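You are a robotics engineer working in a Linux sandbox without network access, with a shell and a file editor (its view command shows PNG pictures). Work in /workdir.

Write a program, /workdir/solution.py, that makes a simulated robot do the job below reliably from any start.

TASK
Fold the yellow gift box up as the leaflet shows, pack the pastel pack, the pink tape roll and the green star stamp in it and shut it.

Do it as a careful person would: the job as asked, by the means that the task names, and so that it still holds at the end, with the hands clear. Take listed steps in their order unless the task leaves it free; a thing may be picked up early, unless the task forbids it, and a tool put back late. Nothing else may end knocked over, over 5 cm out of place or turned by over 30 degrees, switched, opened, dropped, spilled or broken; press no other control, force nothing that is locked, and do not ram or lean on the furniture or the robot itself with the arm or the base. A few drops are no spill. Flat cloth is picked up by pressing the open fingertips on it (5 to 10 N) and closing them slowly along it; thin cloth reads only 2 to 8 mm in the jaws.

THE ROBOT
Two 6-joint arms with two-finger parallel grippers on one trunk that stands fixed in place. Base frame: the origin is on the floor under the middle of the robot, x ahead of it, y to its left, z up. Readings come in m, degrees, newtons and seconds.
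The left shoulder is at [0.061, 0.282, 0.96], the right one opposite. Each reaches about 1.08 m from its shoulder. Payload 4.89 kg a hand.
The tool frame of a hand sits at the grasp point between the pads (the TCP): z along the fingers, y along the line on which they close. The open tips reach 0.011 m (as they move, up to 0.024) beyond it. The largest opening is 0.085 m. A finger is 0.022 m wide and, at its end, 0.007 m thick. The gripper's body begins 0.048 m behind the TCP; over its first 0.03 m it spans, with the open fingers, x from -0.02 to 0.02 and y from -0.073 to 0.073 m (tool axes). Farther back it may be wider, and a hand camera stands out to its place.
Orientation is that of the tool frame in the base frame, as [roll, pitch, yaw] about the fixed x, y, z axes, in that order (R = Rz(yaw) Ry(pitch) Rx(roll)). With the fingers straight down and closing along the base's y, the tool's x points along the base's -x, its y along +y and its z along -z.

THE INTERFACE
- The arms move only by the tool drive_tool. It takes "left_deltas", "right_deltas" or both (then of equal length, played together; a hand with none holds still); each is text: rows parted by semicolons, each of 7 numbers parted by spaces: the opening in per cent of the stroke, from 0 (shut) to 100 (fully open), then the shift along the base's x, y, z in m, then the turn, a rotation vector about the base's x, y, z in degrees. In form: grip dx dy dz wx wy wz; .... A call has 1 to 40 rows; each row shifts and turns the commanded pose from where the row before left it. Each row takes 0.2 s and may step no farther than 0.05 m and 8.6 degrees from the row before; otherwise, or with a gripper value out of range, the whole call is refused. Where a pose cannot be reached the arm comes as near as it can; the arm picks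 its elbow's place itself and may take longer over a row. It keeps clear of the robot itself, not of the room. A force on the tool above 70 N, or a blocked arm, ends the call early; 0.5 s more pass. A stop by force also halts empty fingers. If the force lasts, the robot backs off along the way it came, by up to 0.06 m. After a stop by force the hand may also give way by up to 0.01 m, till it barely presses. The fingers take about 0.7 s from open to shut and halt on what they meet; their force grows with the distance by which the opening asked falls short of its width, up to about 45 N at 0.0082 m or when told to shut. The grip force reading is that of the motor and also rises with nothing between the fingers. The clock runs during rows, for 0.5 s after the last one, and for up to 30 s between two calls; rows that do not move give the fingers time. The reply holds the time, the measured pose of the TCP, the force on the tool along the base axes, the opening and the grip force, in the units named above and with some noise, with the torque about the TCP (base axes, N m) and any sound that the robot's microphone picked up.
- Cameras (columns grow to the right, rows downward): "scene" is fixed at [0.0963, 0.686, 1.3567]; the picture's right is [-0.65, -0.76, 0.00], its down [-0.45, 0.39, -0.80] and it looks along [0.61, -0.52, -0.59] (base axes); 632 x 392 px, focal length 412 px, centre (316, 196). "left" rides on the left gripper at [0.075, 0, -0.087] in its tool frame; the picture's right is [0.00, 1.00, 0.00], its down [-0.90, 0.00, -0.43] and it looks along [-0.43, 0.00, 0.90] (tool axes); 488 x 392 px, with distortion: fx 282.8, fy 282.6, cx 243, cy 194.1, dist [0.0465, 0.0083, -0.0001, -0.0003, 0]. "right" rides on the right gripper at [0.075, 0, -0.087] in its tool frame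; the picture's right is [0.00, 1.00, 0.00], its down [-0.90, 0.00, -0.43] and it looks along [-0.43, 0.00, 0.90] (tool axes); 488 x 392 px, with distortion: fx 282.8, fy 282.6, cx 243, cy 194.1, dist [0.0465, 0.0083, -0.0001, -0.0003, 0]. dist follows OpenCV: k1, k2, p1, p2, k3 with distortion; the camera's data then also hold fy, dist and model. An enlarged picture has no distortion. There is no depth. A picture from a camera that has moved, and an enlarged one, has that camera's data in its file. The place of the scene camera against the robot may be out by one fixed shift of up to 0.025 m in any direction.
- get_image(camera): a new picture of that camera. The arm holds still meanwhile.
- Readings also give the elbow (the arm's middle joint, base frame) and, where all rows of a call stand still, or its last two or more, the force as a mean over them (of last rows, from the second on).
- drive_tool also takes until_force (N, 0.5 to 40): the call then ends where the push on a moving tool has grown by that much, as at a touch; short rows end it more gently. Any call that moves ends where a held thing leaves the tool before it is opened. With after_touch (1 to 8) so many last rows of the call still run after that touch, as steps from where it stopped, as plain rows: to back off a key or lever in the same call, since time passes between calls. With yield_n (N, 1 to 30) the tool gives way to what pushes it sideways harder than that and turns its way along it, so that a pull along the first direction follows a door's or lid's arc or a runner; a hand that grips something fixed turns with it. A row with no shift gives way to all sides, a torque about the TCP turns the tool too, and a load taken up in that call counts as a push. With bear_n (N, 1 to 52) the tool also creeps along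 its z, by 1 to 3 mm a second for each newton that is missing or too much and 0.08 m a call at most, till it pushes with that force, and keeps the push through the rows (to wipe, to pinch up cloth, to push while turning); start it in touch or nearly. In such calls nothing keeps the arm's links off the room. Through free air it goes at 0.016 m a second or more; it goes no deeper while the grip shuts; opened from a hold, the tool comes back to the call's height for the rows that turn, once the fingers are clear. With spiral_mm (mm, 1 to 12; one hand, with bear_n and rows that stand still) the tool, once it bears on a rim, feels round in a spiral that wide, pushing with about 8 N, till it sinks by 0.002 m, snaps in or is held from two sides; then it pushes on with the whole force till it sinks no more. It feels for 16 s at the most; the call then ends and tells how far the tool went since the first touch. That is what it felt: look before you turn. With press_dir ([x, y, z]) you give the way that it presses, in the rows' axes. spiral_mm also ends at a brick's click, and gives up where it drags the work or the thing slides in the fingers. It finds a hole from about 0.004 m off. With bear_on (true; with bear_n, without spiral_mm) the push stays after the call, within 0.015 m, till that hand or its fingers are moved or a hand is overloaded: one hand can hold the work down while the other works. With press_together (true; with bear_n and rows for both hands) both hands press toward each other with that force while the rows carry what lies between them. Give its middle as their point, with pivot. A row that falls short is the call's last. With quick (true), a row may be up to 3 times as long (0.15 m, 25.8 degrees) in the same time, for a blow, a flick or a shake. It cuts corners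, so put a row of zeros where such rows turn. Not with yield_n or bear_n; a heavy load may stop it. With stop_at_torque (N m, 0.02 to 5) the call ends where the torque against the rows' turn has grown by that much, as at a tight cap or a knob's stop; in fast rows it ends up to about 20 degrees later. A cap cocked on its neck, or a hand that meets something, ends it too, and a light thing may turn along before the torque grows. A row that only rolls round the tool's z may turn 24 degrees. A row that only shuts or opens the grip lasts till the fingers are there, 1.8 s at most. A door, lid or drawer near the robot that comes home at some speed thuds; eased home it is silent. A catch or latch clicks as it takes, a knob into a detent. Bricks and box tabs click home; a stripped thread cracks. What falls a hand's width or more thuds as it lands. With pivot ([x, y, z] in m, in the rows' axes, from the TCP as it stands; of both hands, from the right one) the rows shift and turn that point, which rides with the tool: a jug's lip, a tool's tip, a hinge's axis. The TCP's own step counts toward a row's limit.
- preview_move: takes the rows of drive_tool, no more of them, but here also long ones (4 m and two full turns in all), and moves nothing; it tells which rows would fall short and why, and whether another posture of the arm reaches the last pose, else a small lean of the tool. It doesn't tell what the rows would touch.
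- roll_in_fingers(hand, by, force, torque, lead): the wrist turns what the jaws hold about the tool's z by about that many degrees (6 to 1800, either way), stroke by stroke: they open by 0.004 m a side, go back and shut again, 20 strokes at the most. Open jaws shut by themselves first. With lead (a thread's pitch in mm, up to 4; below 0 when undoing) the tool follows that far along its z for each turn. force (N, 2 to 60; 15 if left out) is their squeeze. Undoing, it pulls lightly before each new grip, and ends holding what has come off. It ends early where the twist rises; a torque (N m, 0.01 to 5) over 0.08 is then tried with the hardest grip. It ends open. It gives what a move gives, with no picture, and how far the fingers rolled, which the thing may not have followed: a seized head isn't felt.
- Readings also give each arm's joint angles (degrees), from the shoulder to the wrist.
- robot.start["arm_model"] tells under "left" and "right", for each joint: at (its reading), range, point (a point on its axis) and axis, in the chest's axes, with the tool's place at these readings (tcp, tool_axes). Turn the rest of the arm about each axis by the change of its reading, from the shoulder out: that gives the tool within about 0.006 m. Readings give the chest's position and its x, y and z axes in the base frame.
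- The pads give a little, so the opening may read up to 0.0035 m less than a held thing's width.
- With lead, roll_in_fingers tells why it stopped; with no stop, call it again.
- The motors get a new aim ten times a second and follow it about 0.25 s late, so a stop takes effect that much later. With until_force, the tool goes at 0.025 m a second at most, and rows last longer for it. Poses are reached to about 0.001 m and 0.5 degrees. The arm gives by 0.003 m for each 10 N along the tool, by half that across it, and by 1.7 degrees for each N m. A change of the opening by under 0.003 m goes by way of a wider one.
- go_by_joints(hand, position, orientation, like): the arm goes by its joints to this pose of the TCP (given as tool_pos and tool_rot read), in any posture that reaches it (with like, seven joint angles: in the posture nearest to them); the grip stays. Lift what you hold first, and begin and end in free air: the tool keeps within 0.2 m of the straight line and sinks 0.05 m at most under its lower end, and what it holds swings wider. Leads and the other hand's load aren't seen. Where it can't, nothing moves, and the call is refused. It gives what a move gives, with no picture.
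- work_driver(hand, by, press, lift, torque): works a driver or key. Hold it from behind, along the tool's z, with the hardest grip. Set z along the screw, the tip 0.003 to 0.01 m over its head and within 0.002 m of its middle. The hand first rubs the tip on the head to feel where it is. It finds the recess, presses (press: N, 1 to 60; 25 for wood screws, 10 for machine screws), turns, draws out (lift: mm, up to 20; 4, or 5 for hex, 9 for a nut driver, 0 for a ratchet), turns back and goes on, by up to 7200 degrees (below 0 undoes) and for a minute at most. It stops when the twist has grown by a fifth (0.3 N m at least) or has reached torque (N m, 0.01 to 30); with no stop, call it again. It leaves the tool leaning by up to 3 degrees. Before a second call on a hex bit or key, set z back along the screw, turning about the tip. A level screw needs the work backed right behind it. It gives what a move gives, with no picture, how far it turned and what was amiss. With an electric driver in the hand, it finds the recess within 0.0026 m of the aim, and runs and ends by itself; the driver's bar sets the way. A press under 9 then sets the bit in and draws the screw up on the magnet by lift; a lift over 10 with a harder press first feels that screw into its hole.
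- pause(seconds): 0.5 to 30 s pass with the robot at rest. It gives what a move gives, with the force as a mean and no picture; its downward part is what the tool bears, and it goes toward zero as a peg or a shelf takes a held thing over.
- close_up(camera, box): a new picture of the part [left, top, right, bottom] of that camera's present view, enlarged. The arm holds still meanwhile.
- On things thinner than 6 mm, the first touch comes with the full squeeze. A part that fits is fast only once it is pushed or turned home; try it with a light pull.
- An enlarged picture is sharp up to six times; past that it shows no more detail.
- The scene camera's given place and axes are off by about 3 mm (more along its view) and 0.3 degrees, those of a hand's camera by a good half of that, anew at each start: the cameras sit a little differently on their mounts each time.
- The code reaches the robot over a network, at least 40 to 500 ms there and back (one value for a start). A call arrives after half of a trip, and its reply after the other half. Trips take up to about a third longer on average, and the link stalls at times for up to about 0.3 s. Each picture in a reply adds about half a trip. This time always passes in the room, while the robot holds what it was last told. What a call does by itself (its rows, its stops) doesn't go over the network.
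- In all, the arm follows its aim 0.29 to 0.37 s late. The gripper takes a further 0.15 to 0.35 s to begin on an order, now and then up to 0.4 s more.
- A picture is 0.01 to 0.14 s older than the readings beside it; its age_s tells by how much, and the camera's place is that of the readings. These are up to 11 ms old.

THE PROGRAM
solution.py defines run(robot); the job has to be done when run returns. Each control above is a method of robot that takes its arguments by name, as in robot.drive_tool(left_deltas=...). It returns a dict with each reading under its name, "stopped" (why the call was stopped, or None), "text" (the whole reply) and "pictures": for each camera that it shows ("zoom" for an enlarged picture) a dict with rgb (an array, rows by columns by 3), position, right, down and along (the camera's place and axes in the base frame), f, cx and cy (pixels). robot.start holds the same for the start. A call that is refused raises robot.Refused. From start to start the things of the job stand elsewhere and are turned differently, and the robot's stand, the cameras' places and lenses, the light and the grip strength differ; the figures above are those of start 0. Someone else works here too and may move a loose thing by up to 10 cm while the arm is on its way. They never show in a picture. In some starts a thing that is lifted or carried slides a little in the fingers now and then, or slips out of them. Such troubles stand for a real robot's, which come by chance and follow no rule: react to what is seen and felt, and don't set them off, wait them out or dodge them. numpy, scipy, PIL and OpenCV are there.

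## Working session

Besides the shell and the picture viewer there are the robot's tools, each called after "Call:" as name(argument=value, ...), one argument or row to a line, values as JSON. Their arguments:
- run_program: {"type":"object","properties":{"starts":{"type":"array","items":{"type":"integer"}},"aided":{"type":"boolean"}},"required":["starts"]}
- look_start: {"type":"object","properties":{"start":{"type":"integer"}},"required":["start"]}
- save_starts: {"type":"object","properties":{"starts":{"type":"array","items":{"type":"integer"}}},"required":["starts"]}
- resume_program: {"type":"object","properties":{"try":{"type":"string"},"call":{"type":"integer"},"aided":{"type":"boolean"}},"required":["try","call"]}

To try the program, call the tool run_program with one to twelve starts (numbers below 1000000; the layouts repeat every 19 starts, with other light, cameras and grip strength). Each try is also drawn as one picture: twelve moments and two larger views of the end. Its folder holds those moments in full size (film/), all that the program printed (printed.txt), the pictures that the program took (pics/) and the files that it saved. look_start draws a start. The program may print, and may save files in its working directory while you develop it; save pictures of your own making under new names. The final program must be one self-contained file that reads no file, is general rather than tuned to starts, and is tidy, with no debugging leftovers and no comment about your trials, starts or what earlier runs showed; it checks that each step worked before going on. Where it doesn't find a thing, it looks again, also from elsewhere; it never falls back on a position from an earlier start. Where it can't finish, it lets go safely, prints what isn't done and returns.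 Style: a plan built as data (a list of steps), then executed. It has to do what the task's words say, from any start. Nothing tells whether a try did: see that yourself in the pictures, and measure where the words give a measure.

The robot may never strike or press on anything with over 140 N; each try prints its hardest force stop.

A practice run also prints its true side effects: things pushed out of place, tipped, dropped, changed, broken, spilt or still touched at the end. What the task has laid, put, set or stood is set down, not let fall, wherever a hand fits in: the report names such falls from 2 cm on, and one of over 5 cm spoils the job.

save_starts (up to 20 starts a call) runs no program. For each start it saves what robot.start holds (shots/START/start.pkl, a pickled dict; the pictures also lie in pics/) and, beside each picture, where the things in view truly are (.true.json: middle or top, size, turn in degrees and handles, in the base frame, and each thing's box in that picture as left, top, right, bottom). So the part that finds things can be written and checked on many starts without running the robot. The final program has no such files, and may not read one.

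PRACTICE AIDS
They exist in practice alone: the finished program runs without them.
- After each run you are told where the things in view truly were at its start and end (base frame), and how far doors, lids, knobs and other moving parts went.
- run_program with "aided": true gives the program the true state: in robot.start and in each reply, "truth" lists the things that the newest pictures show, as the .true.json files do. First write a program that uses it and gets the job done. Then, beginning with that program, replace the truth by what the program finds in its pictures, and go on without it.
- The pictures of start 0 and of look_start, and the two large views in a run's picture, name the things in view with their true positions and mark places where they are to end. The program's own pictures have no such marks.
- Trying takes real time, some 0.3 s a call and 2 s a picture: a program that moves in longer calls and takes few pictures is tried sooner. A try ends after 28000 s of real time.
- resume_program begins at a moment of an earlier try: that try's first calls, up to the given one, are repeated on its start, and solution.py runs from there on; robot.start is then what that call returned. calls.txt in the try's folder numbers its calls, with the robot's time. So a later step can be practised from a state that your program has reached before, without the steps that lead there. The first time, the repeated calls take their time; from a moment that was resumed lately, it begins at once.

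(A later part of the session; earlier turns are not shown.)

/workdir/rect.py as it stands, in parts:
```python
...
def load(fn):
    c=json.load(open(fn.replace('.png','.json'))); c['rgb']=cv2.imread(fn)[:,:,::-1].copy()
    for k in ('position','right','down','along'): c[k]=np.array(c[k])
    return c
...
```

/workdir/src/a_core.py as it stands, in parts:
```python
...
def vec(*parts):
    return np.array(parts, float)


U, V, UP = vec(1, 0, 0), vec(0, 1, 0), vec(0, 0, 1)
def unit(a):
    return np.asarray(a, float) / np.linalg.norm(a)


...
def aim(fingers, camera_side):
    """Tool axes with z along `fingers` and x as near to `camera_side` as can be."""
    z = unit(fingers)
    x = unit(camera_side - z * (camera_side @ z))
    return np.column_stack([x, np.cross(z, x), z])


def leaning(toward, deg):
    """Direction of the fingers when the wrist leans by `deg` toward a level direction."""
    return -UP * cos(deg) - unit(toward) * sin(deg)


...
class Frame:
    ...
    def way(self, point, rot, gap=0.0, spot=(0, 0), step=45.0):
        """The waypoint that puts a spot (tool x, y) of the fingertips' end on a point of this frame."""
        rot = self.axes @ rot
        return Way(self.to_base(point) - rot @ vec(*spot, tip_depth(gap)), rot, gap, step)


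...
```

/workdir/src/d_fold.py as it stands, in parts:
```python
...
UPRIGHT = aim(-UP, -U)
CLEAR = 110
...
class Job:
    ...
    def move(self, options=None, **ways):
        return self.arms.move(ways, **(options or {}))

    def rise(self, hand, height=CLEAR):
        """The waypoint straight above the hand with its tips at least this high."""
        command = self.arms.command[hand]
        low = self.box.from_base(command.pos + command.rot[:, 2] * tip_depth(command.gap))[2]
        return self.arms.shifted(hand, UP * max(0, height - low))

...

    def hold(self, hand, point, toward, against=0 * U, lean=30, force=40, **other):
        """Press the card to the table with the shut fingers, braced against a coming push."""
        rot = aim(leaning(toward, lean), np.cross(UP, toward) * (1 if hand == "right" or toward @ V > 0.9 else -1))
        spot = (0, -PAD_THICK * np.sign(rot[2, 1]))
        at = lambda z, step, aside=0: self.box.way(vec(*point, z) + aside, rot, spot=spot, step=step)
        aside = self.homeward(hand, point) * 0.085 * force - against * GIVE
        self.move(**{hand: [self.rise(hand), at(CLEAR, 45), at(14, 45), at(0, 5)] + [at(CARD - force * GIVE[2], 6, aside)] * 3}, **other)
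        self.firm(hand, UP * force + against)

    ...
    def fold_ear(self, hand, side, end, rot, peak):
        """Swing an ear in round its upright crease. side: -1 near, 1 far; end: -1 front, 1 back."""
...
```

```bash
cd /workdir && cat dev.py b.py dry.py rect.py kin.py last.sh
```

```text
import time, json
np.set_printoptions(precision=1, suppress=True, linewidth=170)
class Spy:
    def __init__(s, robot): s.r=robot; s.start=robot.start; s.Refused=robot.Refused; s.job=None; s.n=0; s.t0=time.time(); s.quiet=False
    def __getattr__(s, name):
        def call(**kw):
            r=getattr(s.r,name)(**kw); s.n+=1
            if name=='drive_tool' and s.job.box is not None and not s.quiet:
                big=any(np.linalg.norm(r[h+'_contact_force'])>1.8 for h in HANDS if h+'_deltas' in kw)
                a=s.job.arms; a.reading=r; b=s.job.box; out=' #%d t%.0f'%(s.n,r['t'])
                for h in HANDS:
                    if h+'_deltas' in kw or np.linalg.norm(a.force(h))>60:
                        out+=' %s%s F%s e%s w%.1f'%(h[0],b.from_base(a.tip(h)),a.force(h)@b.axes,(a.pose(h)[0]-a.command[h].pos)@b.axes,a.opening(h))
                extra=[l[:200] if 'as much as was asked' not in l else 'TOUCH' for l in r['text'].split('\n') if not l.startswith(('left_','right_','t:','chest','left joints','right joints'))]
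                if big or extra: print(' '.join(out.split()).replace('[ ','['),*extra)
            return r
        return call
SEEN={}
SHORT=lambda n:''.join(w[0] for w in n[16:].split())+('f' if 'flap' in n else '')
def truth_box(job,r):
    T={t['name']:t for t in r.get('truth') or []}
    b=T.get('yellow gift box')
    if not b: return None,T
    c=np.array(b['centre'])*1e3; yaw=b['yaw']
    ax=[(t['axis'],np.array(t['pivot'])*1e3) for n,t in T.items() if n.endswith('box back wall') or n.endswith('box front wall')]
    if len(ax)==2:
        d=ax[0][1]-ax[1][1]; y2=(np.degrees(np.arctan2(-d[0],d[1]))+90)%180-90; yaw=np.clip(y2,yaw-.5,yaw+.5)
    return Frame((c[0],c[1],740),yaw),T
def peek(job,say='',cam='left',zoom=None):
    if getattr(job.robot,'dry',0): return
    r=job.robot.close_up(camera=cam,box=zoom) if zoom else job.robot.get_image(camera=cam)
    f,T=truth_box(job,r)
    L=T.get('yellow gift box lid')
    if L and 'yellow gift box back wall' not in T:
        p=(f or job.box).from_base(np.array(L['pivot'])*1e3); T['yellow gift box back wall']=dict(now=np.degrees(np.arctan2(p[2]-1.35,p[1]-96.5)))
    print('  >',say,'' if f is None else 'off%s yaw%+.1f tilt%d'%(job.box.from_base(f.origin)[:2],f.yaw-job.box.yaw,T['yellow gift box']['tilt']),' '.join('%s=%.0f'%(SHORT(n),t['now']) for n,t in sorted(T.items()) if 'now' in t and abs(t['now']-SEEN.get(n,0))>1.5 and not SEEN.update({n:t['now']})))
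    return r
def locate(job):
    if getattr(job.robot,'dry',0): return
    for cam in ('left','right','scene'):
        f,T=truth_box(job,job.robot.get_image(camera=cam))
        if f: break
    print('  locate',f.origin[:2],round(f.yaw,1),'' if job.box is None else job.box.from_base(f.origin)[:2]); job.box=f
_felt=Job.felt; _crank=Job.crank
def dry_felt(job,hand): return vec(np.nan,np.nan,np.nan) if getattr(job.robot,'dry',0) else _felt(job,hand)
Job.felt=dry_felt
Job.peek=peek; Job.locate=locate
def state(job):
    return json.dumps(dict(cmd={h:[np.round(c.pos,2).tolist(),np.round(rotvec(c.rot),3).tolist(),round(c.gap,1)] for h,c in job.arms.command.items()},
        frames={k:[np.round(v.origin,1).tolist(),round(v.yaw,2)] for k,v in vars(job).items() if isinstance(v,Frame)}))
def devrun(robot,steps,st=None,n0=0):
    spy=Spy(robot); job=Job(spy); spy.job=job; spy.n=n0; spy.dry=getattr(robot,'is_dry',0) is True; spy.quiet=spy.dry
    if st:
        for h,(p,r,g) in st['cmd'].items(): job.arms.command[h]=Way(np.array(p),Rotation.from_rotvec(np.radians(r)).as_matrix(),g)
        for k,(o,y) in st['frames'].items(): setattr(job,k,Frame(o,y))
    else: job.box=truth_box(job,robot.start)[0]
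    S={}
    for s in steps:
        name=s if isinstance(s,str) else s.__name__
        S[name]=dict(n=spy.n,**json.loads(state(job)))
        if spy.dry: robot.stage=name
        else: print('== %s #%d rt%.0f'%(name,spy.n,time.time()-spy.t0)); json.dump(S,open('states.json','w'))
        try: getattr(job,s)() if isinstance(s,str) else s(job)
        except Trouble as e: print('TROUBLE',e); break
    S['END']=dict(n=spy.n,**json.loads(state(job)))
    if not spy.dry: json.dump(S,open('states.json','w'))
def fine(job,say='',names=('fw','wt','iw','lfe','rfe'),cam='right'):
    r=job.robot.get_image(camera=cam); f,T=truth_box(job,r); A={SHORT(n):t['now'] for n,t in T.items() if 'now' in t}
    print('  >>',say,'' if f is None else 'off%s z%.1f'%(job.box.from_base(f.origin)[:2],T['yellow gift box']['centre'][2]*1e3),' '.join('%s=%.1f'%(n,A[n]) for n in names if n in A),'gf %.0f'%job.arms.reading.get(cam+'_gripper_force',-1))
"""b.py step1,step2 [run_no:stage] [extra.py] -> solution.py"""
import sys,glob,json,py_compile
src=''.join(open(f).read() for f in sorted(glob.glob('src/*.py')))+open('dev.py').read()
st,n0=None,0
for a in sys.argv[2:]:
    if a.endswith('.py'): src+='\n'+open(a).read()
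    else:
        r,k=a.split(':'); d=glob.glob('runs/%03d_*'%int(r))[0]; st=json.load(open(glob.glob(d+'/**/states.json',recursive=True)[0]))[k]; n0=st['n']; print('resume',d[5:],n0)
steps=', '.join(s[1:] if s[0]=='@' else repr(s) for s in sys.argv[1].split(','))
open('solution.py','w').write(src+f'\nSTEPS=[{steps}]\ndef run(robot): devrun(robot,STEPS,{st},{n0})\n'); py_compile.compile('solution.py',doraise=True)
import sys,pickle,json,numpy as np,importlib.util
from scipy.spatial.transform import Rotation as Rot
from kin import *
class Dry:
    is_dry=True
    class Refused(Exception): pass
    def __init__(s,n,box=None):
        s.start=pickle.load(open(f'shots/{n}/start.pkl','rb')); s.A=arms(n); s.q={h:s.A[h].at.copy() for h in s.A}
        T={t['name']:t for c in ('scene','left','right') for t in json.load(open(f'shots/{n}/pics/000_{c}.true.json'))['things']}
        if box: T={k:v for k,v in T.items() if 'pivot' not in v}; T['yellow gift box'].update(centre=[box[0]/1e3,box[1]/1e3,.741],yaw=box[2])
        s.start['truth']=list(T.values()); s.p={h:s.A[h].fk(s.q[h])[:2] for h in s.A}; s.g={h:100 for h in s.A}; s.t=0; s.stat={}; s.stage=''
    def pause(s,seconds): s.stat[s.stage]['t']+=seconds
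    def drive_tool(s,left_deltas=None,right_deltas=None,**kw):
        rows={h:[np.array(r.split(),float) for r in d.split(';')] for h,d in (('left',left_deltas),('right',right_deltas)) if d}
        st=s.stat.setdefault(s.stage,dict(gap=999,el=999,w2=999,fail=0,t=0))
        for k in range(len(list(rows.values())[0])):
            for h in rows:
                r=rows[h][k]; assert np.linalg.norm(r[1:4])<=.05; p,R=s.p[h]; s.p[h]=(p+r[1:4]*1e3,Rot.from_rotvec(np.radians(r[4:])).as_matrix()@R); s.g[h]=r[0]
                s.q[h],ok=s.A[h].ik(*s.p[h],s.q[h],40)
                if not ok: st['fail']+=1; st['why']=(h,np.round(s.q[h]).tolist())
                st['el']=min(st['el'],s.q[h][2]); st['w2']=min(st['w2'],abs(s.q[h][4]),170-abs(s.q[h][4]))
            g,w=gap(*[capsules(s.A[h],s.q[h],s.g[h]) for h in s.A],True)
            if g<st['gap']: st['gap']=g; st['pair']=tuple(map(int,w))
            st['t']+=.2
        st['t']+=1.2
        r=dict(s.start,stopped=None,text='')
        for h in s.A:
            r[h+'_tool_pos']=s.p[h][0]/1e3; r[h+'_tool_rot']=Rot.from_matrix(s.p[h][1]).as_euler('xyz',degrees=True); r[h+'_gripper_width']=s.g[h]*.00085
            r[h+'_joint angles']=np.insert(s.q[h],2,0)
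        return r
if __name__=='__main__':
    sp=importlib.util.spec_from_file_location('sol','solution.py'); m=importlib.util.module_from_spec(sp); sp.loader.exec_module(m)
    cases=[(int(a),None) for a in sys.argv[1:]] or [(n,None) for n in (0,1,5,7,8,9,12,16)]+[(1,(835,290,-15)),(8,(835,50,20)),(8,(680,50,25))]
    R={}
    for n,b in cases:
        d=Dry(n,b); m.devrun(d,m.STEPS)
        for k,v in d.stat.items(): R.setdefault(k,[]).append(v)
    print(' '*14,*['%-8s'%(n if not b else 'x') for n,b in cases])
    for k,vs in R.items():
        w=min(vs,key=lambda v:v['gap'])
        print('%-14s'%k,*['%3.0f/%-3.0f%s'%(v['gap'],v['el'],'!' if v['fail'] else ' ') for v in vs],w.get('pair'),'w2 %.0f t %.0f'%(min(v['w2'] for v in vs),vs[0]['t']),*[v['why'] for v in vs if v['fail']][:1])
import json,numpy as np,cv2
def load(fn):
    c=json.load(open(fn.replace('.png','.json'))); c['rgb']=cv2.imread(fn)[:,:,::-1].copy()
    for k in ('position','right','down','along'): c[k]=np.array(c[k])
    return c
def project(c,P):
    d=P-c['position']; z=d@c['along']; x=d@c['right']/z; y=d@c['down']/z
    if 'dist' in c:
        k1,k2,p1,p2,k3=c['dist']; r=x*x+y*y; g=1+k1*r+k2*r*r+k3*r**3
        x,y=x*g+2*p1*x*y+p2*(r+2*x*x), y*g+p1*(r+2*y*y)+2*p2*x*y
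    return np.stack([c['f']*x+c['cx'],c.get('fy',c['f'])*y+c['cy']],-1)
def rect(c,o,yaw,ur,vr,res,z):
    u=np.arange(ur[0],ur[1],res);v=np.arange(vr[1],vr[0],-res)
    U,V=np.meshgrid(u,v);a=np.radians(yaw)
    P=np.stack([o[0]+U*np.cos(a)-V*np.sin(a),o[1]+U*np.sin(a)+V*np.cos(a),U*0+z],-1)
    p=project(c,P).astype(np.float32)
    return cv2.remap(c['rgb'],p[...,0]-.5,p[...,1]-.5,cv2.INTER_CUBIC)
import numpy as np, pickle
from scipy.spatial.transform import Rotation as Rot
class Arm:
    def __init__(s, m, chest=(0,0,960)):
        k=[0,1,3,4,5,6]
        s.at=np.array(m['at'])[k]; s.lim=np.array(m['range'])[k]
        s.pt=np.array(m['point'])[k]*1e3+chest; s.ax=np.array(m['axis'])[k]; s.ax/=np.linalg.norm(s.ax,axis=1)[:,None]
        s.tcp=np.array(m['tcp'])*1e3+chest; s.R0=np.array(m['tool_axes']).T
    def fk(s,q):
        R=np.eye(3);t=np.zeros(3);P=[];A=[]
        Rs=Rot.from_rotvec(s.ax*np.radians(q-s.at)[:,None]).as_matrix()
        for i in range(6):
            P.append(R@s.pt[i]+t);A.append(R@s.ax[i])
            t=t+R@(s.pt[i]-Rs[i]@s.pt[i]);R=R@Rs[i]
        return R@s.tcp+t,R@s.R0,np.array(P),np.array(A)
    def ik(s,p,R,q,n=30):
        q=np.array(q,float)
        for _ in range(n):
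            p0,R0,P,A=s.fk(q)
            e=np.r_[(p-p0)/300,Rot.from_matrix(R@R0.T).as_rotvec()]
            if np.linalg.norm(e)<3e-4: return q,True
            J=np.vstack([np.cross(A,p0-P).T/300,A.T])
            d=np.degrees(np.linalg.solve(J.T@J+1e-3*np.eye(6),J.T@e))
            d*=min(1,15/np.abs(d).max())
            q=np.clip(q+d,s.lim[:,0],s.lim[:,1])
        return q,False
def arms(n=5):
    st=pickle.load(open(f'/workdir/shots/{n}/start.pkl','rb'))
    return {h:Arm(st['arm_model'][h]) for h in ('left','right')}
if __name__=='__main__':
    np.set_printoptions(precision=1,suppress=True)
    A=arms()
    print(A['right'].fk(np.array([40,45,83.5,128.4,90.2,-49.9]))[:3])
    print(A['left'].fk(np.array([-2.3,35.6,101.5,137.2,89.9,-2.4]))[:3])
    from lib import aim
    for h in A:
      for tilt,zz in (('vert',(0,0,-1)),('out30',(.5,0,-.87)),('in20',(-.34,0,-.94))):
        out=[]
        for y in (-100,0,100,200,300,400,500):
            q=A[h].at;best=0
            for x in range(500,1200,10):
                q,ok=A[h].ik(np.array([x,y,764.]),aim(zz,(-1,0,0)),q,60)
                if ok and q[2]>15: best=x
                elif best: break
            out.append(best)
        print(h,tilt,out)

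def capsules(arm,q,g=0):
    p,R,P,A=arm.fk(q); z=R[:,2]
    u=lambda v:v/np.linalg.norm(v)
    w3=P[5]-100*z; a=u(P[4]-P[3]); b=u(w3-P[4]); T=lambda *v:p+R@np.array(v,float)
    up=P[2]+131*a
    C=[(P[1],up,50),(up+0*a,P[2]+20*a,55),(P[2],P[3],38),(P[3]-20*a,P[3]+120*a,40),(P[4]-10*b,P[4]+110*b,40),(w3-20*z,T(0,0,-105),40),
       (T(78,0,-98),T(40,0,-115),20),(T(-45,0,-90),T(-45,0,-110),18),(T(0,-45,-70),T(0,45,-70),22)]
    w=g*.425
    for sg in (-1,1):
        C+=[(T(0,sg*(45+g*.15),-65),T(0,sg*(15+w),-25-g*.12),16),(T(0,sg*(3+w),-20),T(0,sg*(3+w),14-g*.13),11)]
    return C
def segdist(A0,A1,B0,B1):
    d1=A1-A0;d2=B1-B0;r=A0-B0
    a=(d1*d1).sum(-1);e=(d2*d2).sum(-1);f=(d2*r).sum(-1);c=(d1*r).sum(-1);b=(d1*d2).sum(-1)
    s=np.clip((b*f-c*e)/np.maximum(a*e-b*b,1e-9),0,1);t=np.clip((b*s+f)/e,0,1);s=np.clip((b*t-c)/a,0,1)
    return np.linalg.norm(A0+d1*s[...,None]-B0-d2*t[...,None],axis=-1)
def gap(C,D,full=False):
    f=lambda C,i:np.array([c[i] for c in C],float)
    d=segdist(f(C,0)[:,None],f(C,1)[:,None],f(D,0)[None],f(D,1)[None])-f(C,2)[:,None]-f(D,2)[None]
    return (d.min(),np.unravel_index(d.argmin(),d.shape)) if full else d.min()
#!/bin/bash
d=$(ls -d /workdir/runs/* | tail -1); echo $d $(date +%T); cat $d/printed.txt; ls $d/pics/ | grep png | tr '\n' ' '
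```

```bash
cd /workdir && cat runs/033_start5/printed.txt | cut -c1-170 | head -150; ls runs/033_start5 runs/034_start0 runs/034_start0/pics; nproc; free -g
```

```text
== wings #98 rt0
#100 t265 r[-8.5 -14.4 2.8] F[0.1 0.9 29.4] e[-0.7 3.2 16.8] w0.1
#101 t266 r[-8.4 -14.3 2.7] F[-2.3 -1.9 38.5] e[-0.8 3. 21.8] w0.1
#103 t272 l[-122.3 257.8 117.2] F[-2.4 0.3 0.8] e[0.9 0.3 -1. ] w2.9
#104 t274 l[-122.1 257.8 117.3] F[-2.5 1.5 0.2] e[1.1 0.3 -0.9] w2.9
#105 t280 l[-103.9 242.5 137.7] F[-0.1 2.7 1.9] e[1.1 0. -0.5] w2.9
  > rolled off[0.3 0.5] yaw+0.0 tilt0 bw=33 fw=89 iw=93 lbe=85 lfe=90 llw=62 ls=90 l=4 lff=-4 rs=90 wt=86
#108 t287 l[-88.3 247.8 121.7] F[-4.5 0.4 0.4] e[0.3 -1.1 -1.2] w36.1
  > wiped off[1.3 0.5] yaw-0.2 tilt0 llw=123
  > squeezed off[1.3 0.5] yaw-0.3 tilt0 llw=154 lff=-2
  > free off[1.3 0.5] yaw-0.3 tilt0 llw=90 rbe=85
#118 t312 l[105.9 242.8 137.9] F[0.3 2.3 0.3] e[0.9 0.3 -0.3] w2.8
  > rolled off[1.3 0.5] yaw+0.0 tilt0 bw=34 rfe=90 rlw=62
#121 t319 l[90.6 248.9 122.7] F[4.5 0.2 -0.1] e[2. 0. -0.2] w36.1
  > wiped off[0.3 0.5] yaw+0.3 tilt0 bw=32 lff=-6 rlw=122
#123 t322 l[89.2 251.9 119. ] F[2.8 0.8 1.9] e[0.6 0. 0.1] w11.5
  > squeezed off[0.3 0.5] yaw+0.3 tilt0 lff=-3 rlw=155
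  > free off[0.3 0.5] yaw+0.0 tilt0 rlw=91
== tuck_flap #127 rt106
#130 t337 l[0.5 296.2 144. ] F[2. 0.4 1.2] e[0.5 -0.6 0.5] w2.9
  > gripped off[0.3 0.5] yaw+0.0 tilt0 lff=-1
#132 t342 l[0.8 305.6 89.3] F[0.4 6.7 2.5] e[0.8 0.9 1.7] w3.4
  > peak off[0.3 0.5] yaw+0.3 tilt0 bw=16 lff=134
#135 t349 l[0.6 273.6 157.1] F[1.7 3.5 2.8] e[0.6 -0.2 0.3] w2.7
  > free off[0.3 0.5] yaw+0.0 tilt0 bw=26 lff=78
== hold_top #137 rt144
#138 t358 r[-2.3 -96.8 53. ] F[-5.5 -2.4 27. ] e[-2.4 1.4 13.1] w0.1
  > held off[-0.7 -0.5] yaw+0.0 tilt0 
== lower_lid #139 rt151
  > up off[-0.7 -0.5] yaw+0.0 tilt1 bw=89 lbe=90 l=13 rbe=90
#143 t372 l[0.6 86.1 117.2] F[0.3 2. 1.2] e[0.6 0. 0.2] w0.0
  > low off[-0.7 -0.5] yaw+0.0 tilt0 
#145 t374 l[0.4 60.9 114. ] F[-0.1 2.1 0.7] e[0.5 0.5 0.6] w0.0
  > lid 30 off[-0.7 -0.5] yaw+0.0 tilt2 l=31
  > lid 50 off[ 0.3 -0.5] yaw+0.0 tilt0 l=52
#149 t378 l[0.7 23.9 93.8] F[-0. 1.5 1.4] e[0.8 0.1 0.6] w0.0
  > lid 60 off[ 0.3 -0.5] yaw+0.0 tilt0 l=61
  > lid 69 off[ 0.3 -0.5] yaw+0.0 tilt0 l=70
== tuck #152 rt187
#153 t383 r[-1.2 -97.7 53.5] F[-2.3 -5.7 26.8] e[-1.5 0.7 13.8] w0.1
  > upright off[ 0.3 -0.5] yaw+0.0 tilt0 iw=90 lff=98 wt=90
#155 t385 l[0.7 12.6 76.4] F[0.3 2.1 1.2] e[0.8 -0.2 0.8] w0.0
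  > lid 75 off[ 0.3 -0.5] yaw+0.0 tilt0 l=75 lff=99
#157 t387 l[1.7 11.2 70.4] F[0.8 -0.3 3.2] e[1.7 0.1 1.4] w0.0
  > lid 80 off[ 0.3 -0.5] yaw+0.0 tilt0 l=80
#159 t389 l[1.5 11.8 64.5] F[-1.5 4.3 7.8] e[1.6 1.7 2.5] w0.0
  > lid 85 off[ 0.3 -0.5] yaw+0.0 tilt0 l=84 lff=96
== press_shut #160 rt204
#161 t393 l[1.6 9.1 53.1] F[-0.6 0.2 9.6] e[1.6 -0.4 3.6] w0.0
  > pressed off[0.3 0.5] yaw+0.0 tilt0 l=93 lff=87
  > free off[-0.7  0.5] yaw+0.0 tilt0 
  > free off[-0.7  0.5] yaw+0.0 tilt0 
runs/033_start5:
calls.txt
film
film.png
pics
printed.txt
solution.py
states.json

runs/034_start0:
calls.txt
film
film.png
pics
printed.txt
solution.py
truth.json

runs/034_start0/pics:
000_left.json
000_left.png
000_right.json
000_right.png
000_scene.json
000_scene.png
002_left.json
002_left.png
003_right.json
003_right.png
006_left.json
006_left.png
007_right.json
007_right.png
009_left.json
009_left.png
010_right.json
010_right.png
2
               total        used        free      shared  buff/cache   available
Mem:               3           0           3           0           0           3
Swap:              0           0           0
```

```bash
cd /workdir && cat mont.py; python3 mont.py tmp/a.png 3 shots/0/pics/000_scene.png shots/0/pics/000_left.png shots/0/pics/000_right.png shots/8/pics/000_scene.png shots/8/pics/000_left.png shots/8/pics/000_right.png; cat shots/0/pics/000_scene.json; python3 -c "
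import json
for t in json.load(open('shots/0/pics/000_scene.true.json'))['things']: print(json.dumps(t)[:260])"
```

```text
import sys
from PIL import Image
out=sys.argv[1]; n=int(sys.argv[2]); fs=sys.argv[3:]
ims=[Image.open(f).convert('RGB') for f in fs]
W=max(i.width for i in ims);H=max(i.height for i in ims)
m=Image.new('RGB',(W*n,H*((len(ims)+n-1)//n)))
for k,i in enumerate(ims): m.paste(i,((k%n)*W,(k//n)*H))
m.save(out)
{"position": [0.0963, 0.686, 1.3567], "right": [-0.6489, -0.7609, 0.0], "down": [-0.4525, 0.3859, -0.8039], "along": [0.6117, -0.5217, -0.5947], "f": 412.3, "cx": 316.0, "cy": 196.0, "age_s": 0.085}{"name": "yellow gift box", "centre": [0.778, 0.266, 0.741], "size": [0.203, 0.193, 0.003], "yaw": 19.0, "tilt": 0, "foot_top_z": [0.74, 0.743], "box": [203, 175, 318, 245]}
{"name": "pastel pack", "centre": [0.848, -0.118, 0.754], "size": [0.05, 0.09, 0.016], "yaw": 93.0, "tilt": 0, "foot_top_z": [0.746, 0.762], "box": [338, 132, 372, 152]}
{"name": "yellow gift box inside", "top": [0.778, 0.268, 0.743], "size": [0.176, 0.156], "yaw": 19.0}
{"name": "pink tape roll", "centre": [0.939, -0.103, 0.754], "size": [0.044, 0.044, 0.016], "yaw": 87.0, "tilt": 0, "foot_top_z": [0.746, 0.762], "box": [324, 127, 338, 138]}
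{"name": "green star stamp", "centre": [1.0, -0.145, 0.755], "size": [0.03, 0.04, 0.018], "yaw": 75.0, "tilt": 0, "foot_top_z": [0.746, 0.764], "box": [321, 116, 334, 127]}
{"name": "yellow gift box left side", "centre": [0.658, 0.225, 0.741], "moves": "turns", "axis": [-0.32, 0.95, 0.0], "pivot": [0.682, 0.233, 0.741], "now": 0.0, "shut_open": [90.0, 0.0], "box": [274, 199, 336, 252]}
{"name": "yellow gift box left back ear", "centre": [0.619, 0.34, 0.741], "handles": [[0.621, 0.364, 0.741]], "moves": "turns", "axis": [0.95, 0.32, 0.0], "pivot": [0.627, 0.313, 0.741], "now": 0.0, "shut_open": [90.0, 0.0], "box": [259, 244, 293, 268]}
{"name": "yellow gift box back wall", "centre": [0.739, 0.382, 0.741], "moves": "turns", "axis": [0.95, 0.32, 0.0], "pivot": [0.747, 0.358, 0.741], "now": -0.0, "shut_open": [90.0, 0.0], "box": [187, 214, 273, 259]}
{"name": "yellow gift box left front ear", "centre": [0.698, 0.109, 0.741], "handles": [[0.715, 0.091, 0.741]], "moves": "turns", "axis": [-0.95, -0.32, 0.0], "pivot": [0.688, 0.137, 0.741], "now": -0.0, "shut_open": [90.0, 0.0], "box": [319, 188, 343, 205]}
{"name": "yellow gift box left lid wing", "centre": [0.589, 0.458, 0.741], "handles": [[0.571, 0.464, 0.741]], "moves": "turns", "axis": [-0.32, 0.95, 0.0], "pivot": [0.609, 0.461, 0.741], "now": 0.0, "shut_open": [90.0, 0.0], "box": [197, 260, 260, 323]}
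{"name": "yellow gift box front wall", "centre": [0.818, 0.15, 0.741], "moves": "turns", "axis": [-0.95, -0.32, 0.0], "pivot": [0.81, 0.175, 0.741], "now": -0.0, "shut_open": [90.0, 0.0], "box": [254, 166, 329, 199]}
{"name": "yellow gift box lid", "centre": [0.701, 0.493, 0.741], "moves": "turns", "axis": [0.95, 0.32, 0.0], "pivot": [0.731, 0.406, 0.741], "now": -0.0, "shut_open": [90.0, 0.0], "box": [121, 227, 257, 322]}
{"name": "yellow gift box right side", "centre": [0.899, 0.307, 0.741], "moves": "turns", "axis": [0.32, -0.95, 0.0], "pivot": [0.874, 0.299, 0.741], "now": 0.0, "shut_open": [90.0, 0.0], "box": [189, 170, 252, 213]}
{"name": "yellow gift box wall top", "centre": [0.827, 0.123, 0.741], "moves": "turns", "axis": [-0.95, -0.32, 0.0], "pivot": [0.826, 0.127, 0.741], "now": -0.0, "shut_open": [90.0, 0.0], "box": [266, 166, 328, 188]}
{"name": "yellow gift box right back ear", "centre": [0.859, 0.423, 0.741], "handles": [[0.848, 0.442, 0.741]], "moves": "turns", "axis": [0.95, 0.32, 0.0], "pivot": [0.869, 0.396, 0.741], "now": 0.0, "shut_open": [90.0, 0.0], "box": [174, 206, 203, 227]}
{"name": "yellow gift box inner wall", "centre": [0.837, 0.096, 0.741], "handles": [[0.842, 0.08, 0.741]], "moves": "turns", "axis": [-0.95, -0.32, 0.0], "pivot": [0.829, 0.12, 0.741], "now": 0.0, "shut_open": [90.0, 0.0], "box": [267, 158, 337, 187]}
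```

View /workdir/tmp/a.png

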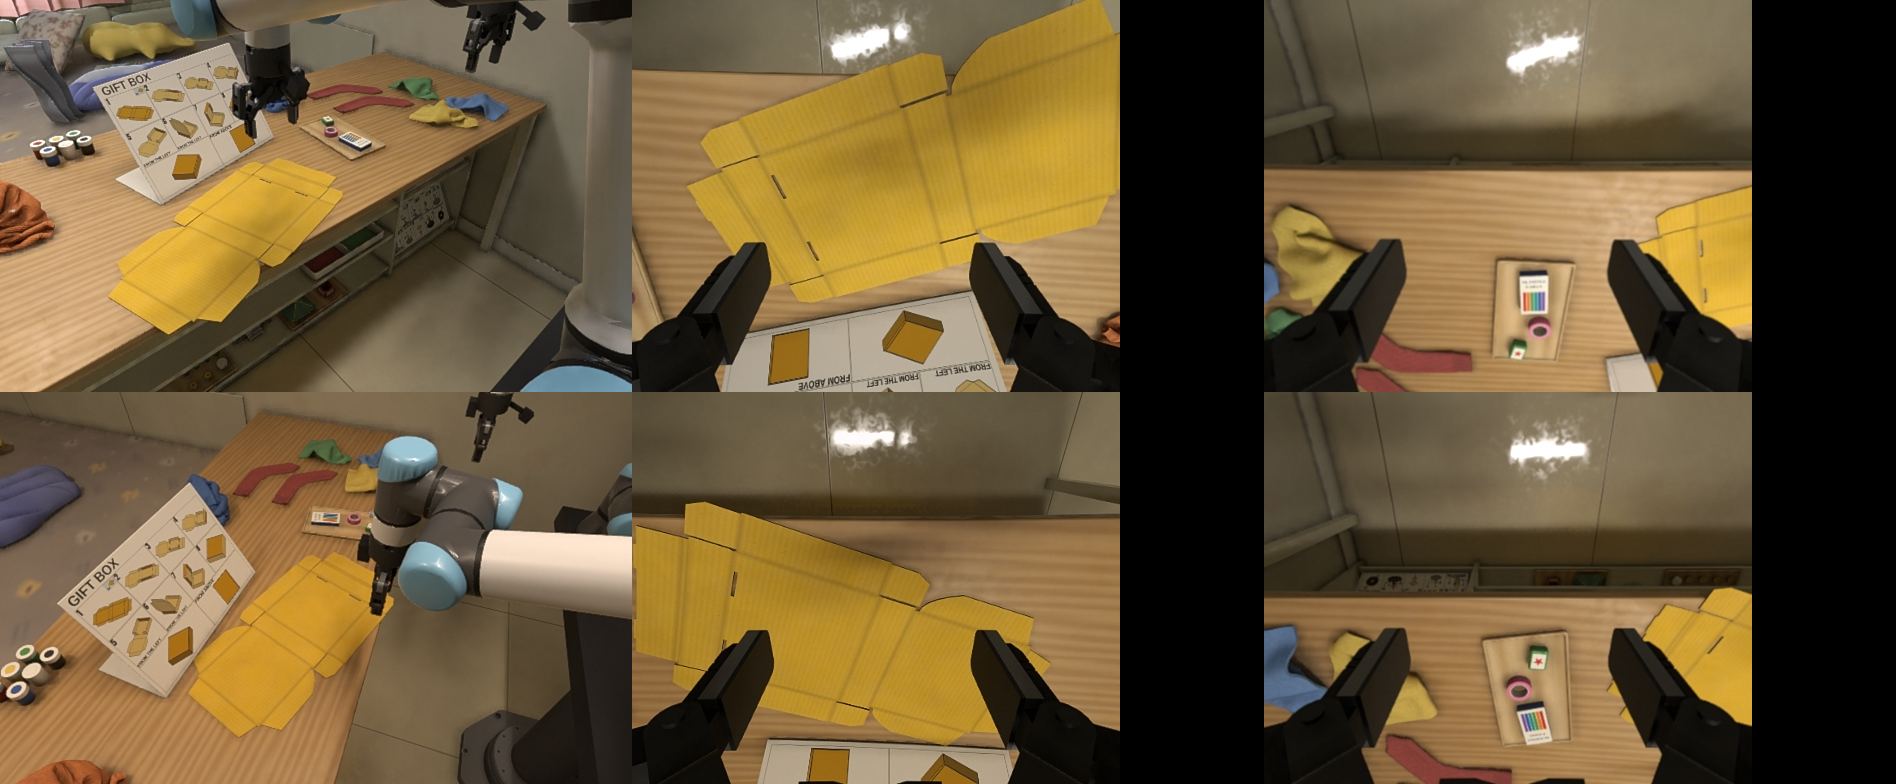

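```bash
cd /workdir && cat > ex/x.py <<'EOF'
def farfront(job):
    job.fold_ear("left", 1, -1, aim(-UP, V), 146)
def rehold(job):
    job.hold("right", (-45, -15), -V, force=18)
def rehold2(job):
    job.hold("right", (-45, -25), unit(vec(-.4,-.9,0)), force=18)
EOF
for v in "" "@rehold," "@rehold2,"; do python3 b.py near_side,draw_near,far_side,back_ears,${v}@farfront ex/x.py; python3 dry.py | tail -3; done
```

```text
far_side        71/51    72/50    71/67    71/48    71/41    71/68    72/67    71/42    71/51    72/41    71/64   (8, 8) w2 67 t 34
back_ears       46/65    46/65    46/80    44/64    39/60    50/80    50/80    40/61    47/65    39/61    43/78   (8, 7) w2 80 t 25
farfront        -1/57    -0/56     0/68     2/52     6/42    -4/73    -4/74     6/44    -1/58     6/42     2/64   (8, 6) w2 80 t 15
back_ears       46/65    46/65    46/80    44/64    39/60    50/80    50/80    40/61    47/65    39/61    43/78   (8, 7) w2 80 t 25
rehold          56/50    56/51    56/79    56/60    56/73    56/62    57/59    56/72    56/45    56/73    56/86   (8, 8) w2 64 t 5
farfront       -35/57   -35/56   -35/68   -35/52   -35/42   -35/73   -35/74   -35/44   -35/58   -35/42   -35/64   (8, 6) w2 80 t 15
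back_ears       46/65    46/65    46/80    44/64    39/60    50/80    50/80    40/61    47/65    39/61    43/78   (8, 7) w2 80 t 25
rehold2         65/60    66/61    66/86    65/69    65/81    66/69    66/67    65/80    65/55    66/81    65/93   (8, 8) w2 72 t 4
farfront       -17/57   -16/56   -16/68   -16/52   -16/42   -16/73   -16/74   -17/44   -17/58   -16/42   -17/64   (8, 6) w2 80 t 15
```

```bash
cd /workdir && python3 - <<'EOF'
s=open('src/d_fold.py').read()
s=s.replace('lean=30, force=40, **other):','lean=30, force=40, side=None, **other):')
s=s.replace('''np.cross(UP, toward) * (1 if hand == "right" or toward @ V > 0.9 else -1))''','''np.cross(UP, toward) * (side or (1 if hand == "right" or toward @ V > 0.9 else -1)))''')
open('src/d_fold.py','w').write(s)
EOF
cat > ex/x.py <<'EOF'
def farfront(job):
    job.fold_ear("left", 1, -1, aim(-UP, V), 146)
def farfront2(job):
    job.fold_ear("left", 1, -1, aim(leaning(V,15), V), 146)
def away(job):
    job.move(left=[job.rise("left"), job.box.way((130,120,CLEAR),aim(-UP,V))])
def rehold(job):
    job.hold("right", (-40, -15), -V, force=18, side=-1)
def rehold2(job):
    job.hold("right", (-45, -25), unit(vec(-.4,-.9,0)), force=18, side=-1)
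def rehold3(job):
    job.hold("right", (-35, -25), unit(vec(-.7,-.7,0)), force=18, side=-1)
EOF
for v in "@rehold," "@rehold2," "@rehold3,"; do python3 b.py near_side,draw_near,far_side,back_ears,@away,${v}@farfront ex/x.py; python3 dry.py | tail -2; done
```

```text
rehold         131/45   132/46   139/76   135/55   139/70   130/58   130/55   139/68   130/39   139/70   139/83   (4, 7) w2 63 t 7
farfront       -25/57   -25/56   -25/68   -25/52   -25/42   -25/73   -25/74   -25/44   -25/58   -25/42   -25/64   (8, 7) w2 80 t 14
rehold2        143/56   144/57   151/83   147/65   151/78   143/66   143/64   151/76   142/51   151/78   151/90   (4, 7) w2 72 t 8
farfront         7/57     7/56     7/68     7/52     7/42     7/73     7/74     7/44     6/58     7/42     7/64   (4, 4) w2 80 t 14
rehold3        117/59 ! 118/60 ! 126/86 ! 124/68 ! 147/81   114/68 ! 113/66 ! 147/80   115/54 ! 147/81   147/93   (4, 6) w2 81 t 8 ('right', [40.0, 65.0, 60.0, 155.0, 88.0, -175.0])
farfront        17/57    18/56    23/68    20/52    22/42    17/73    17/74    22/44    16/58    22/42    21/64   (4, 4) w2 80 t 14
```

```bash
cd /workdir && cat > ex/x.py <<'EOF'
def farfront(job):
    job.fold_ear("left", 1, -1, aim(-UP, V), 146)
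def farfront2(job):
    job.fold_ear("left", 1, -1, UPRIGHT, 146)
def farfront3(job):
    job.fold_ear("left", 1, -1, aim(leaning(V,10), V), 146)
def away(job):
    job.move(left=[job.rise("left"), job.box.way((130,120,CLEAR),aim(-UP,V))])
def rehold(job):
    job.hold("right", (-50, -115), unit(vec(-.4,-.9,0)), force=18, side=-1)
def rehold2(job):
    job.hold("right", (-50, -125), unit(vec(-.4,-.9,0)), force=18, side=1)
def rehold3(job):
    job.hold("right", (-50, -115), unit(vec(-.4,-.9,0)), force=18, side=-1, lean=35)
EOF
for v in "@rehold,@farfront" "@rehold2,@farfront" "@rehold3,@farfront" "@rehold,@farfront2" "@rehold,@farfront3"; do python3 b.py near_side,draw_near,far_side,back_ears,@away,${v} ex/x.py; python3 dry.py | tail -2; done
```

```text
rehold         151/60   152/61   152/86   152/69   152/82   152/70   152/68   151/80   152/55   152/82   152/93   (7, 8) w2 70 t 8
farfront        31/57    31/56    31/68    31/52    31/42    31/73    31/74    31/44    31/58    31/42    31/64   (8, 8) w2 80 t 14
rehold2        151/60   152/61   152/86   152/69   152/82   152/70   152/68   151/80   152/55   152/82   152/93   (7, 8) w2 69 t 4
farfront        34/57    34/56    34/68    34/52    34/42    34/73    34/74    34/44    34/58    34/42    34/64   (8, 8) w2 80 t 14
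rehold3        151/60   152/61   152/86   152/69   152/82   152/70   152/68   151/80   152/55   152/82   152/93   (7, 8) w2 66 t 8
farfront        37/57    37/56    37/68    37/52    37/42    37/73    37/74    37/44    37/58    37/42    37/64   (8, 8) w2 80 t 14
rehold         151/60   152/61   152/86   152/69   152/82   152/70   152/68   151/80   152/55   152/82   152/93   (7, 8) w2 70 t 8
farfront2       20/57    20/56    20/68    20/52    20/42    20/73    20/74    20/44    20/58    20/42    20/64   (6, 8) w2 80 t 15
rehold         151/60   152/61   152/86   152/69   152/82   152/70   152/68   151/80   152/55   152/82   152/93   (7, 8) w2 70 t 8
farfront3       34/60    34/60    34/73    34/57    34/49    34/76    34/76    34/50    34/61    34/49    34/69   (8, 8) w2 80 t 13
```

```bash
cd /workdir && python3 - <<'EOF'
import cv2,numpy as np
ims=[cv2.resize(cv2.imread(f'shots/{n}/pics/000_left.png'),(366,294),interpolation=cv2.INTER_AREA) for n in range(19)]+[np.zeros((294,366,3),np.uint8)]
cv2.imwrite('tmp/a.png',np.vstack([np.hstack(ims[i:i+5]) for i in range(0,20,5)]))
EOF
cat runs/034_start0/pics/002_left.json; cat runs/034_start0/truth.json | head -c 600
```

```text
{"position": [0.5628, 0.2601, 1.1669], "right": [-0.0011, 1.0, -0.0004], "down": [0.9028, 0.0012, 0.43], "along": [0.43, 0.0001, -0.9028], "f": 282.8, "cx": 243.0, "cy": 194.1, "fy": 282.6, "dist": [0.0465, 0.0083, -0.0001, -0.0003, 0], "model": "radial", "age_s": 0.043}{"box": [778.0, 266.0, 740.0, 18.996654155488557], "things": {"yellow gift box": {"name": "yellow gift box", "centre": [0.778, 0.266, 0.741], "size": [0.203, 0.193, 0.003], "yaw": 19.0, "tilt": 0, "foot_top_z": [0.74, 0.743]}, "pastel pack": {"name": "pastel pack", "centre": [0.848, -0.118, 0.754], "size": [0.05, 0.09, 0.016], "yaw":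 93.0, "tilt": 0, "foot_top_z": [0.746, 0.762]}, "yellow gift box inside": {"name": "yellow gift box inside", "top": [0.778, 0.268, 0.743], "size": [0.176, 0.156], "yaw": 19.0}, "pink tape roll": {"name": "pink tape roll", "centre": [0.939, -0.103, 0.754], "size": 
```

View /workdir/tmp/a.png

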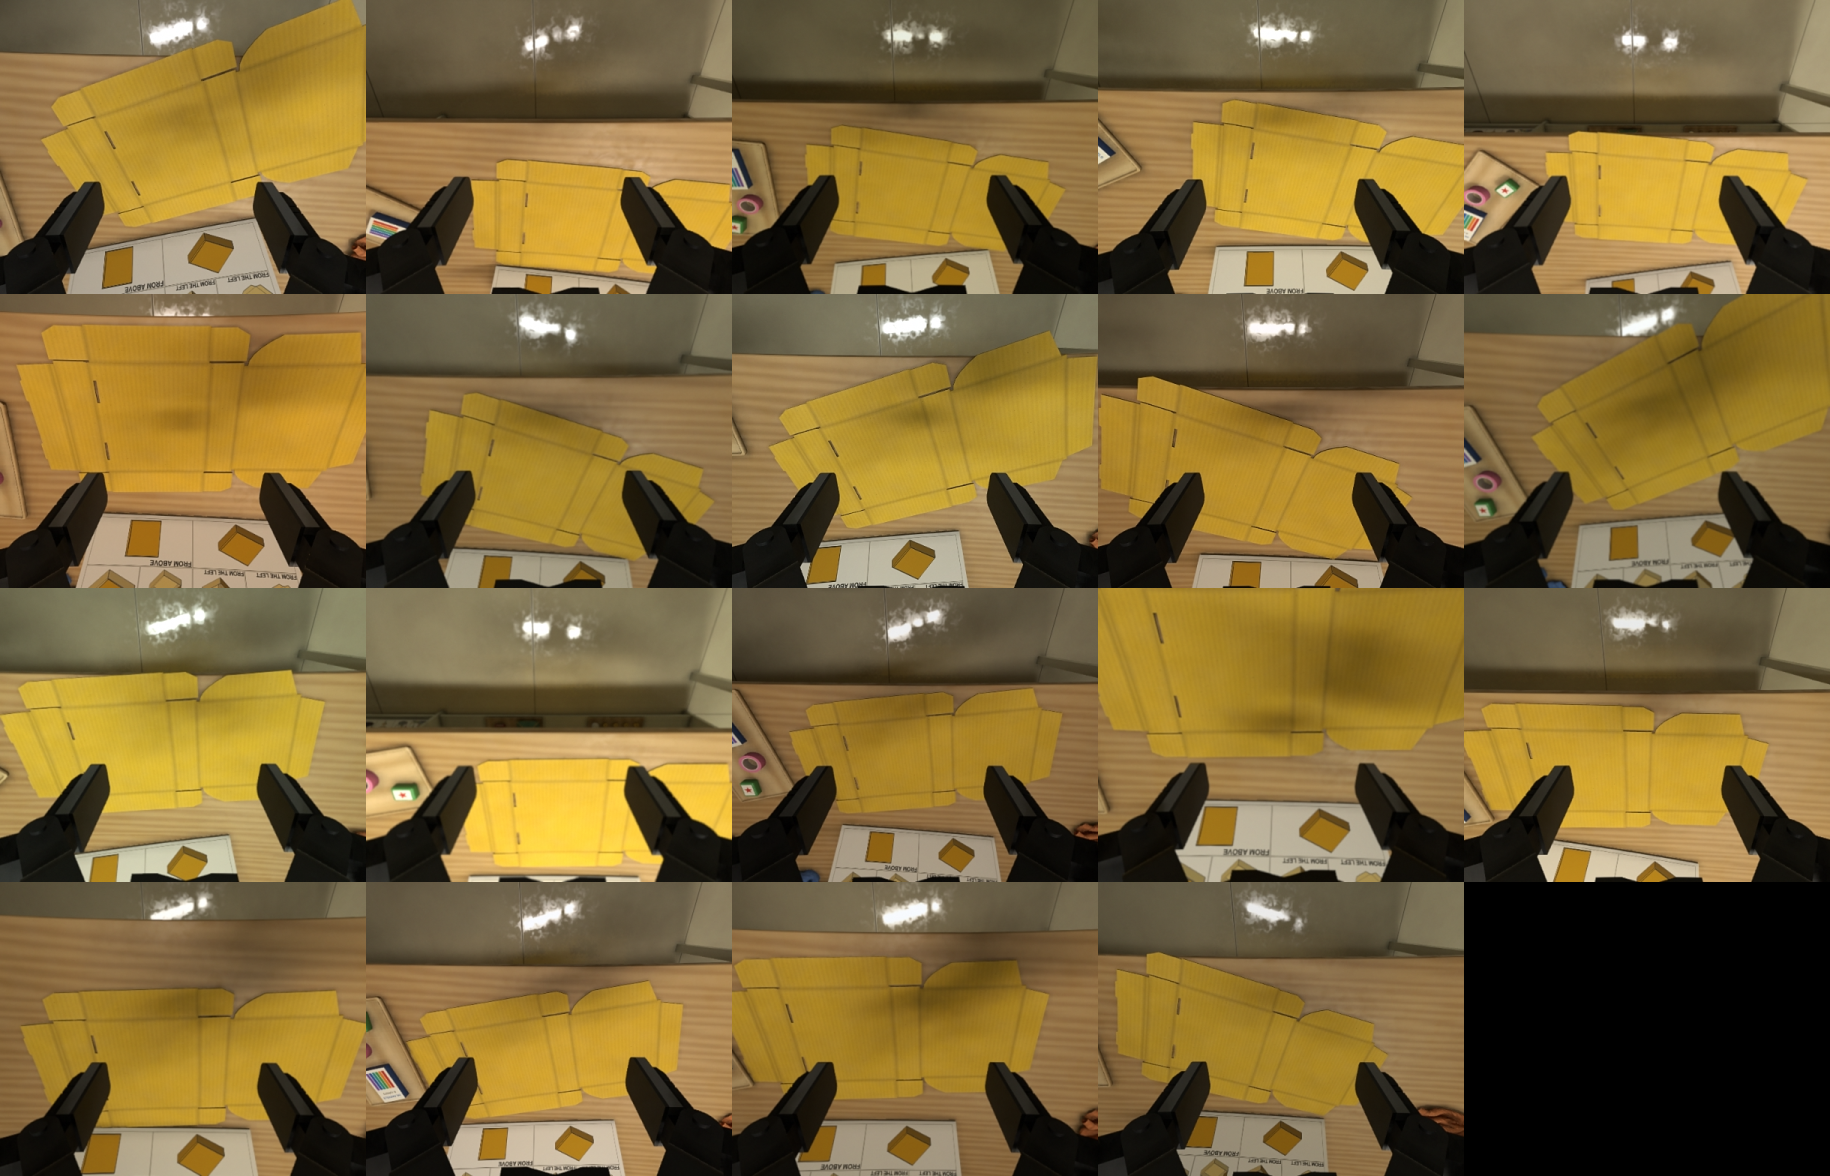

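Call:
save_starts(
  starts=[19,20,21,22,23,24,25,26,27,28,29,30,31,32,33,34,35,36,37],
)

```text
shots/19: start.pkl, pics/000_scene.true.json, pics/000_right.true.json, pics/000_left.true.json
shots/20: start.pkl, pics/000_scene.true.json, pics/000_right.true.json, pics/000_left.true.json
shots/21: start.pkl, pics/000_scene.true.json, pics/000_right.true.json, pics/000_left.true.json
shots/22: start.pkl, pics/000_scene.true.json, pics/000_right.true.json, pics/000_left.true.json
shots/23: start.pkl, pics/000_scene.true.json, pics/000_right.true.json, pics/000_left.true.json
shots/24: start.pkl, pics/000_scene.true.json, pics/000_right.true.json, pics/000_left.true.json
shots/25: start.pkl, pics/000_scene.true.json, pics/000_right.true.json, pics/000_left.true.json
shots/26: start.pkl, pics/000_scene.true.json, pics/000_right.true.json, pics/000_left.true.json
shots/27: start.pkl, pics/000_scene.true.json, pics/000_right.true.json, pics/000_left.true.json
shots/28: start.pkl, pics/000_scene.true.json, pics/000_right.true.json, pics/000_left.true.json
shots/29: start.pkl, pics/000_scene.true.json, pics/000_right.true.json, pics/000_left.true.json
shots/30: start.pkl, pics/000_scene.true.json, pics/000_right.true.json, pics/000_left.true.json
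shots/31: start.pkl, pics/000_scene.true.json, pics/000_right.true.json, pics/000_left.true.json
shots/32: start.pkl, pics/000_scene.true.json, pics/000_right.true.json, pics/000_left.true.json
shots/33: start.pkl, pics/000_scene.true.json, pics/000_right.true.json, pics/000_left.true.json
shots/34: start.pkl, pics/000_scene.true.json, pics/000_right.true.json, pics/000_left.true.json
shots/35: start.pkl, pics/000_scene.true.json, pics/000_right.true.json, pics/000_left.true.json
shots/36: start.pkl, pics/000_scene.true.json, pics/000_right.true.json, pics/000_left.true.json
shots/37: start.pkl, pics/000_scene.true.json, pics/000_right.true.json, pics/000_left.true.json
```

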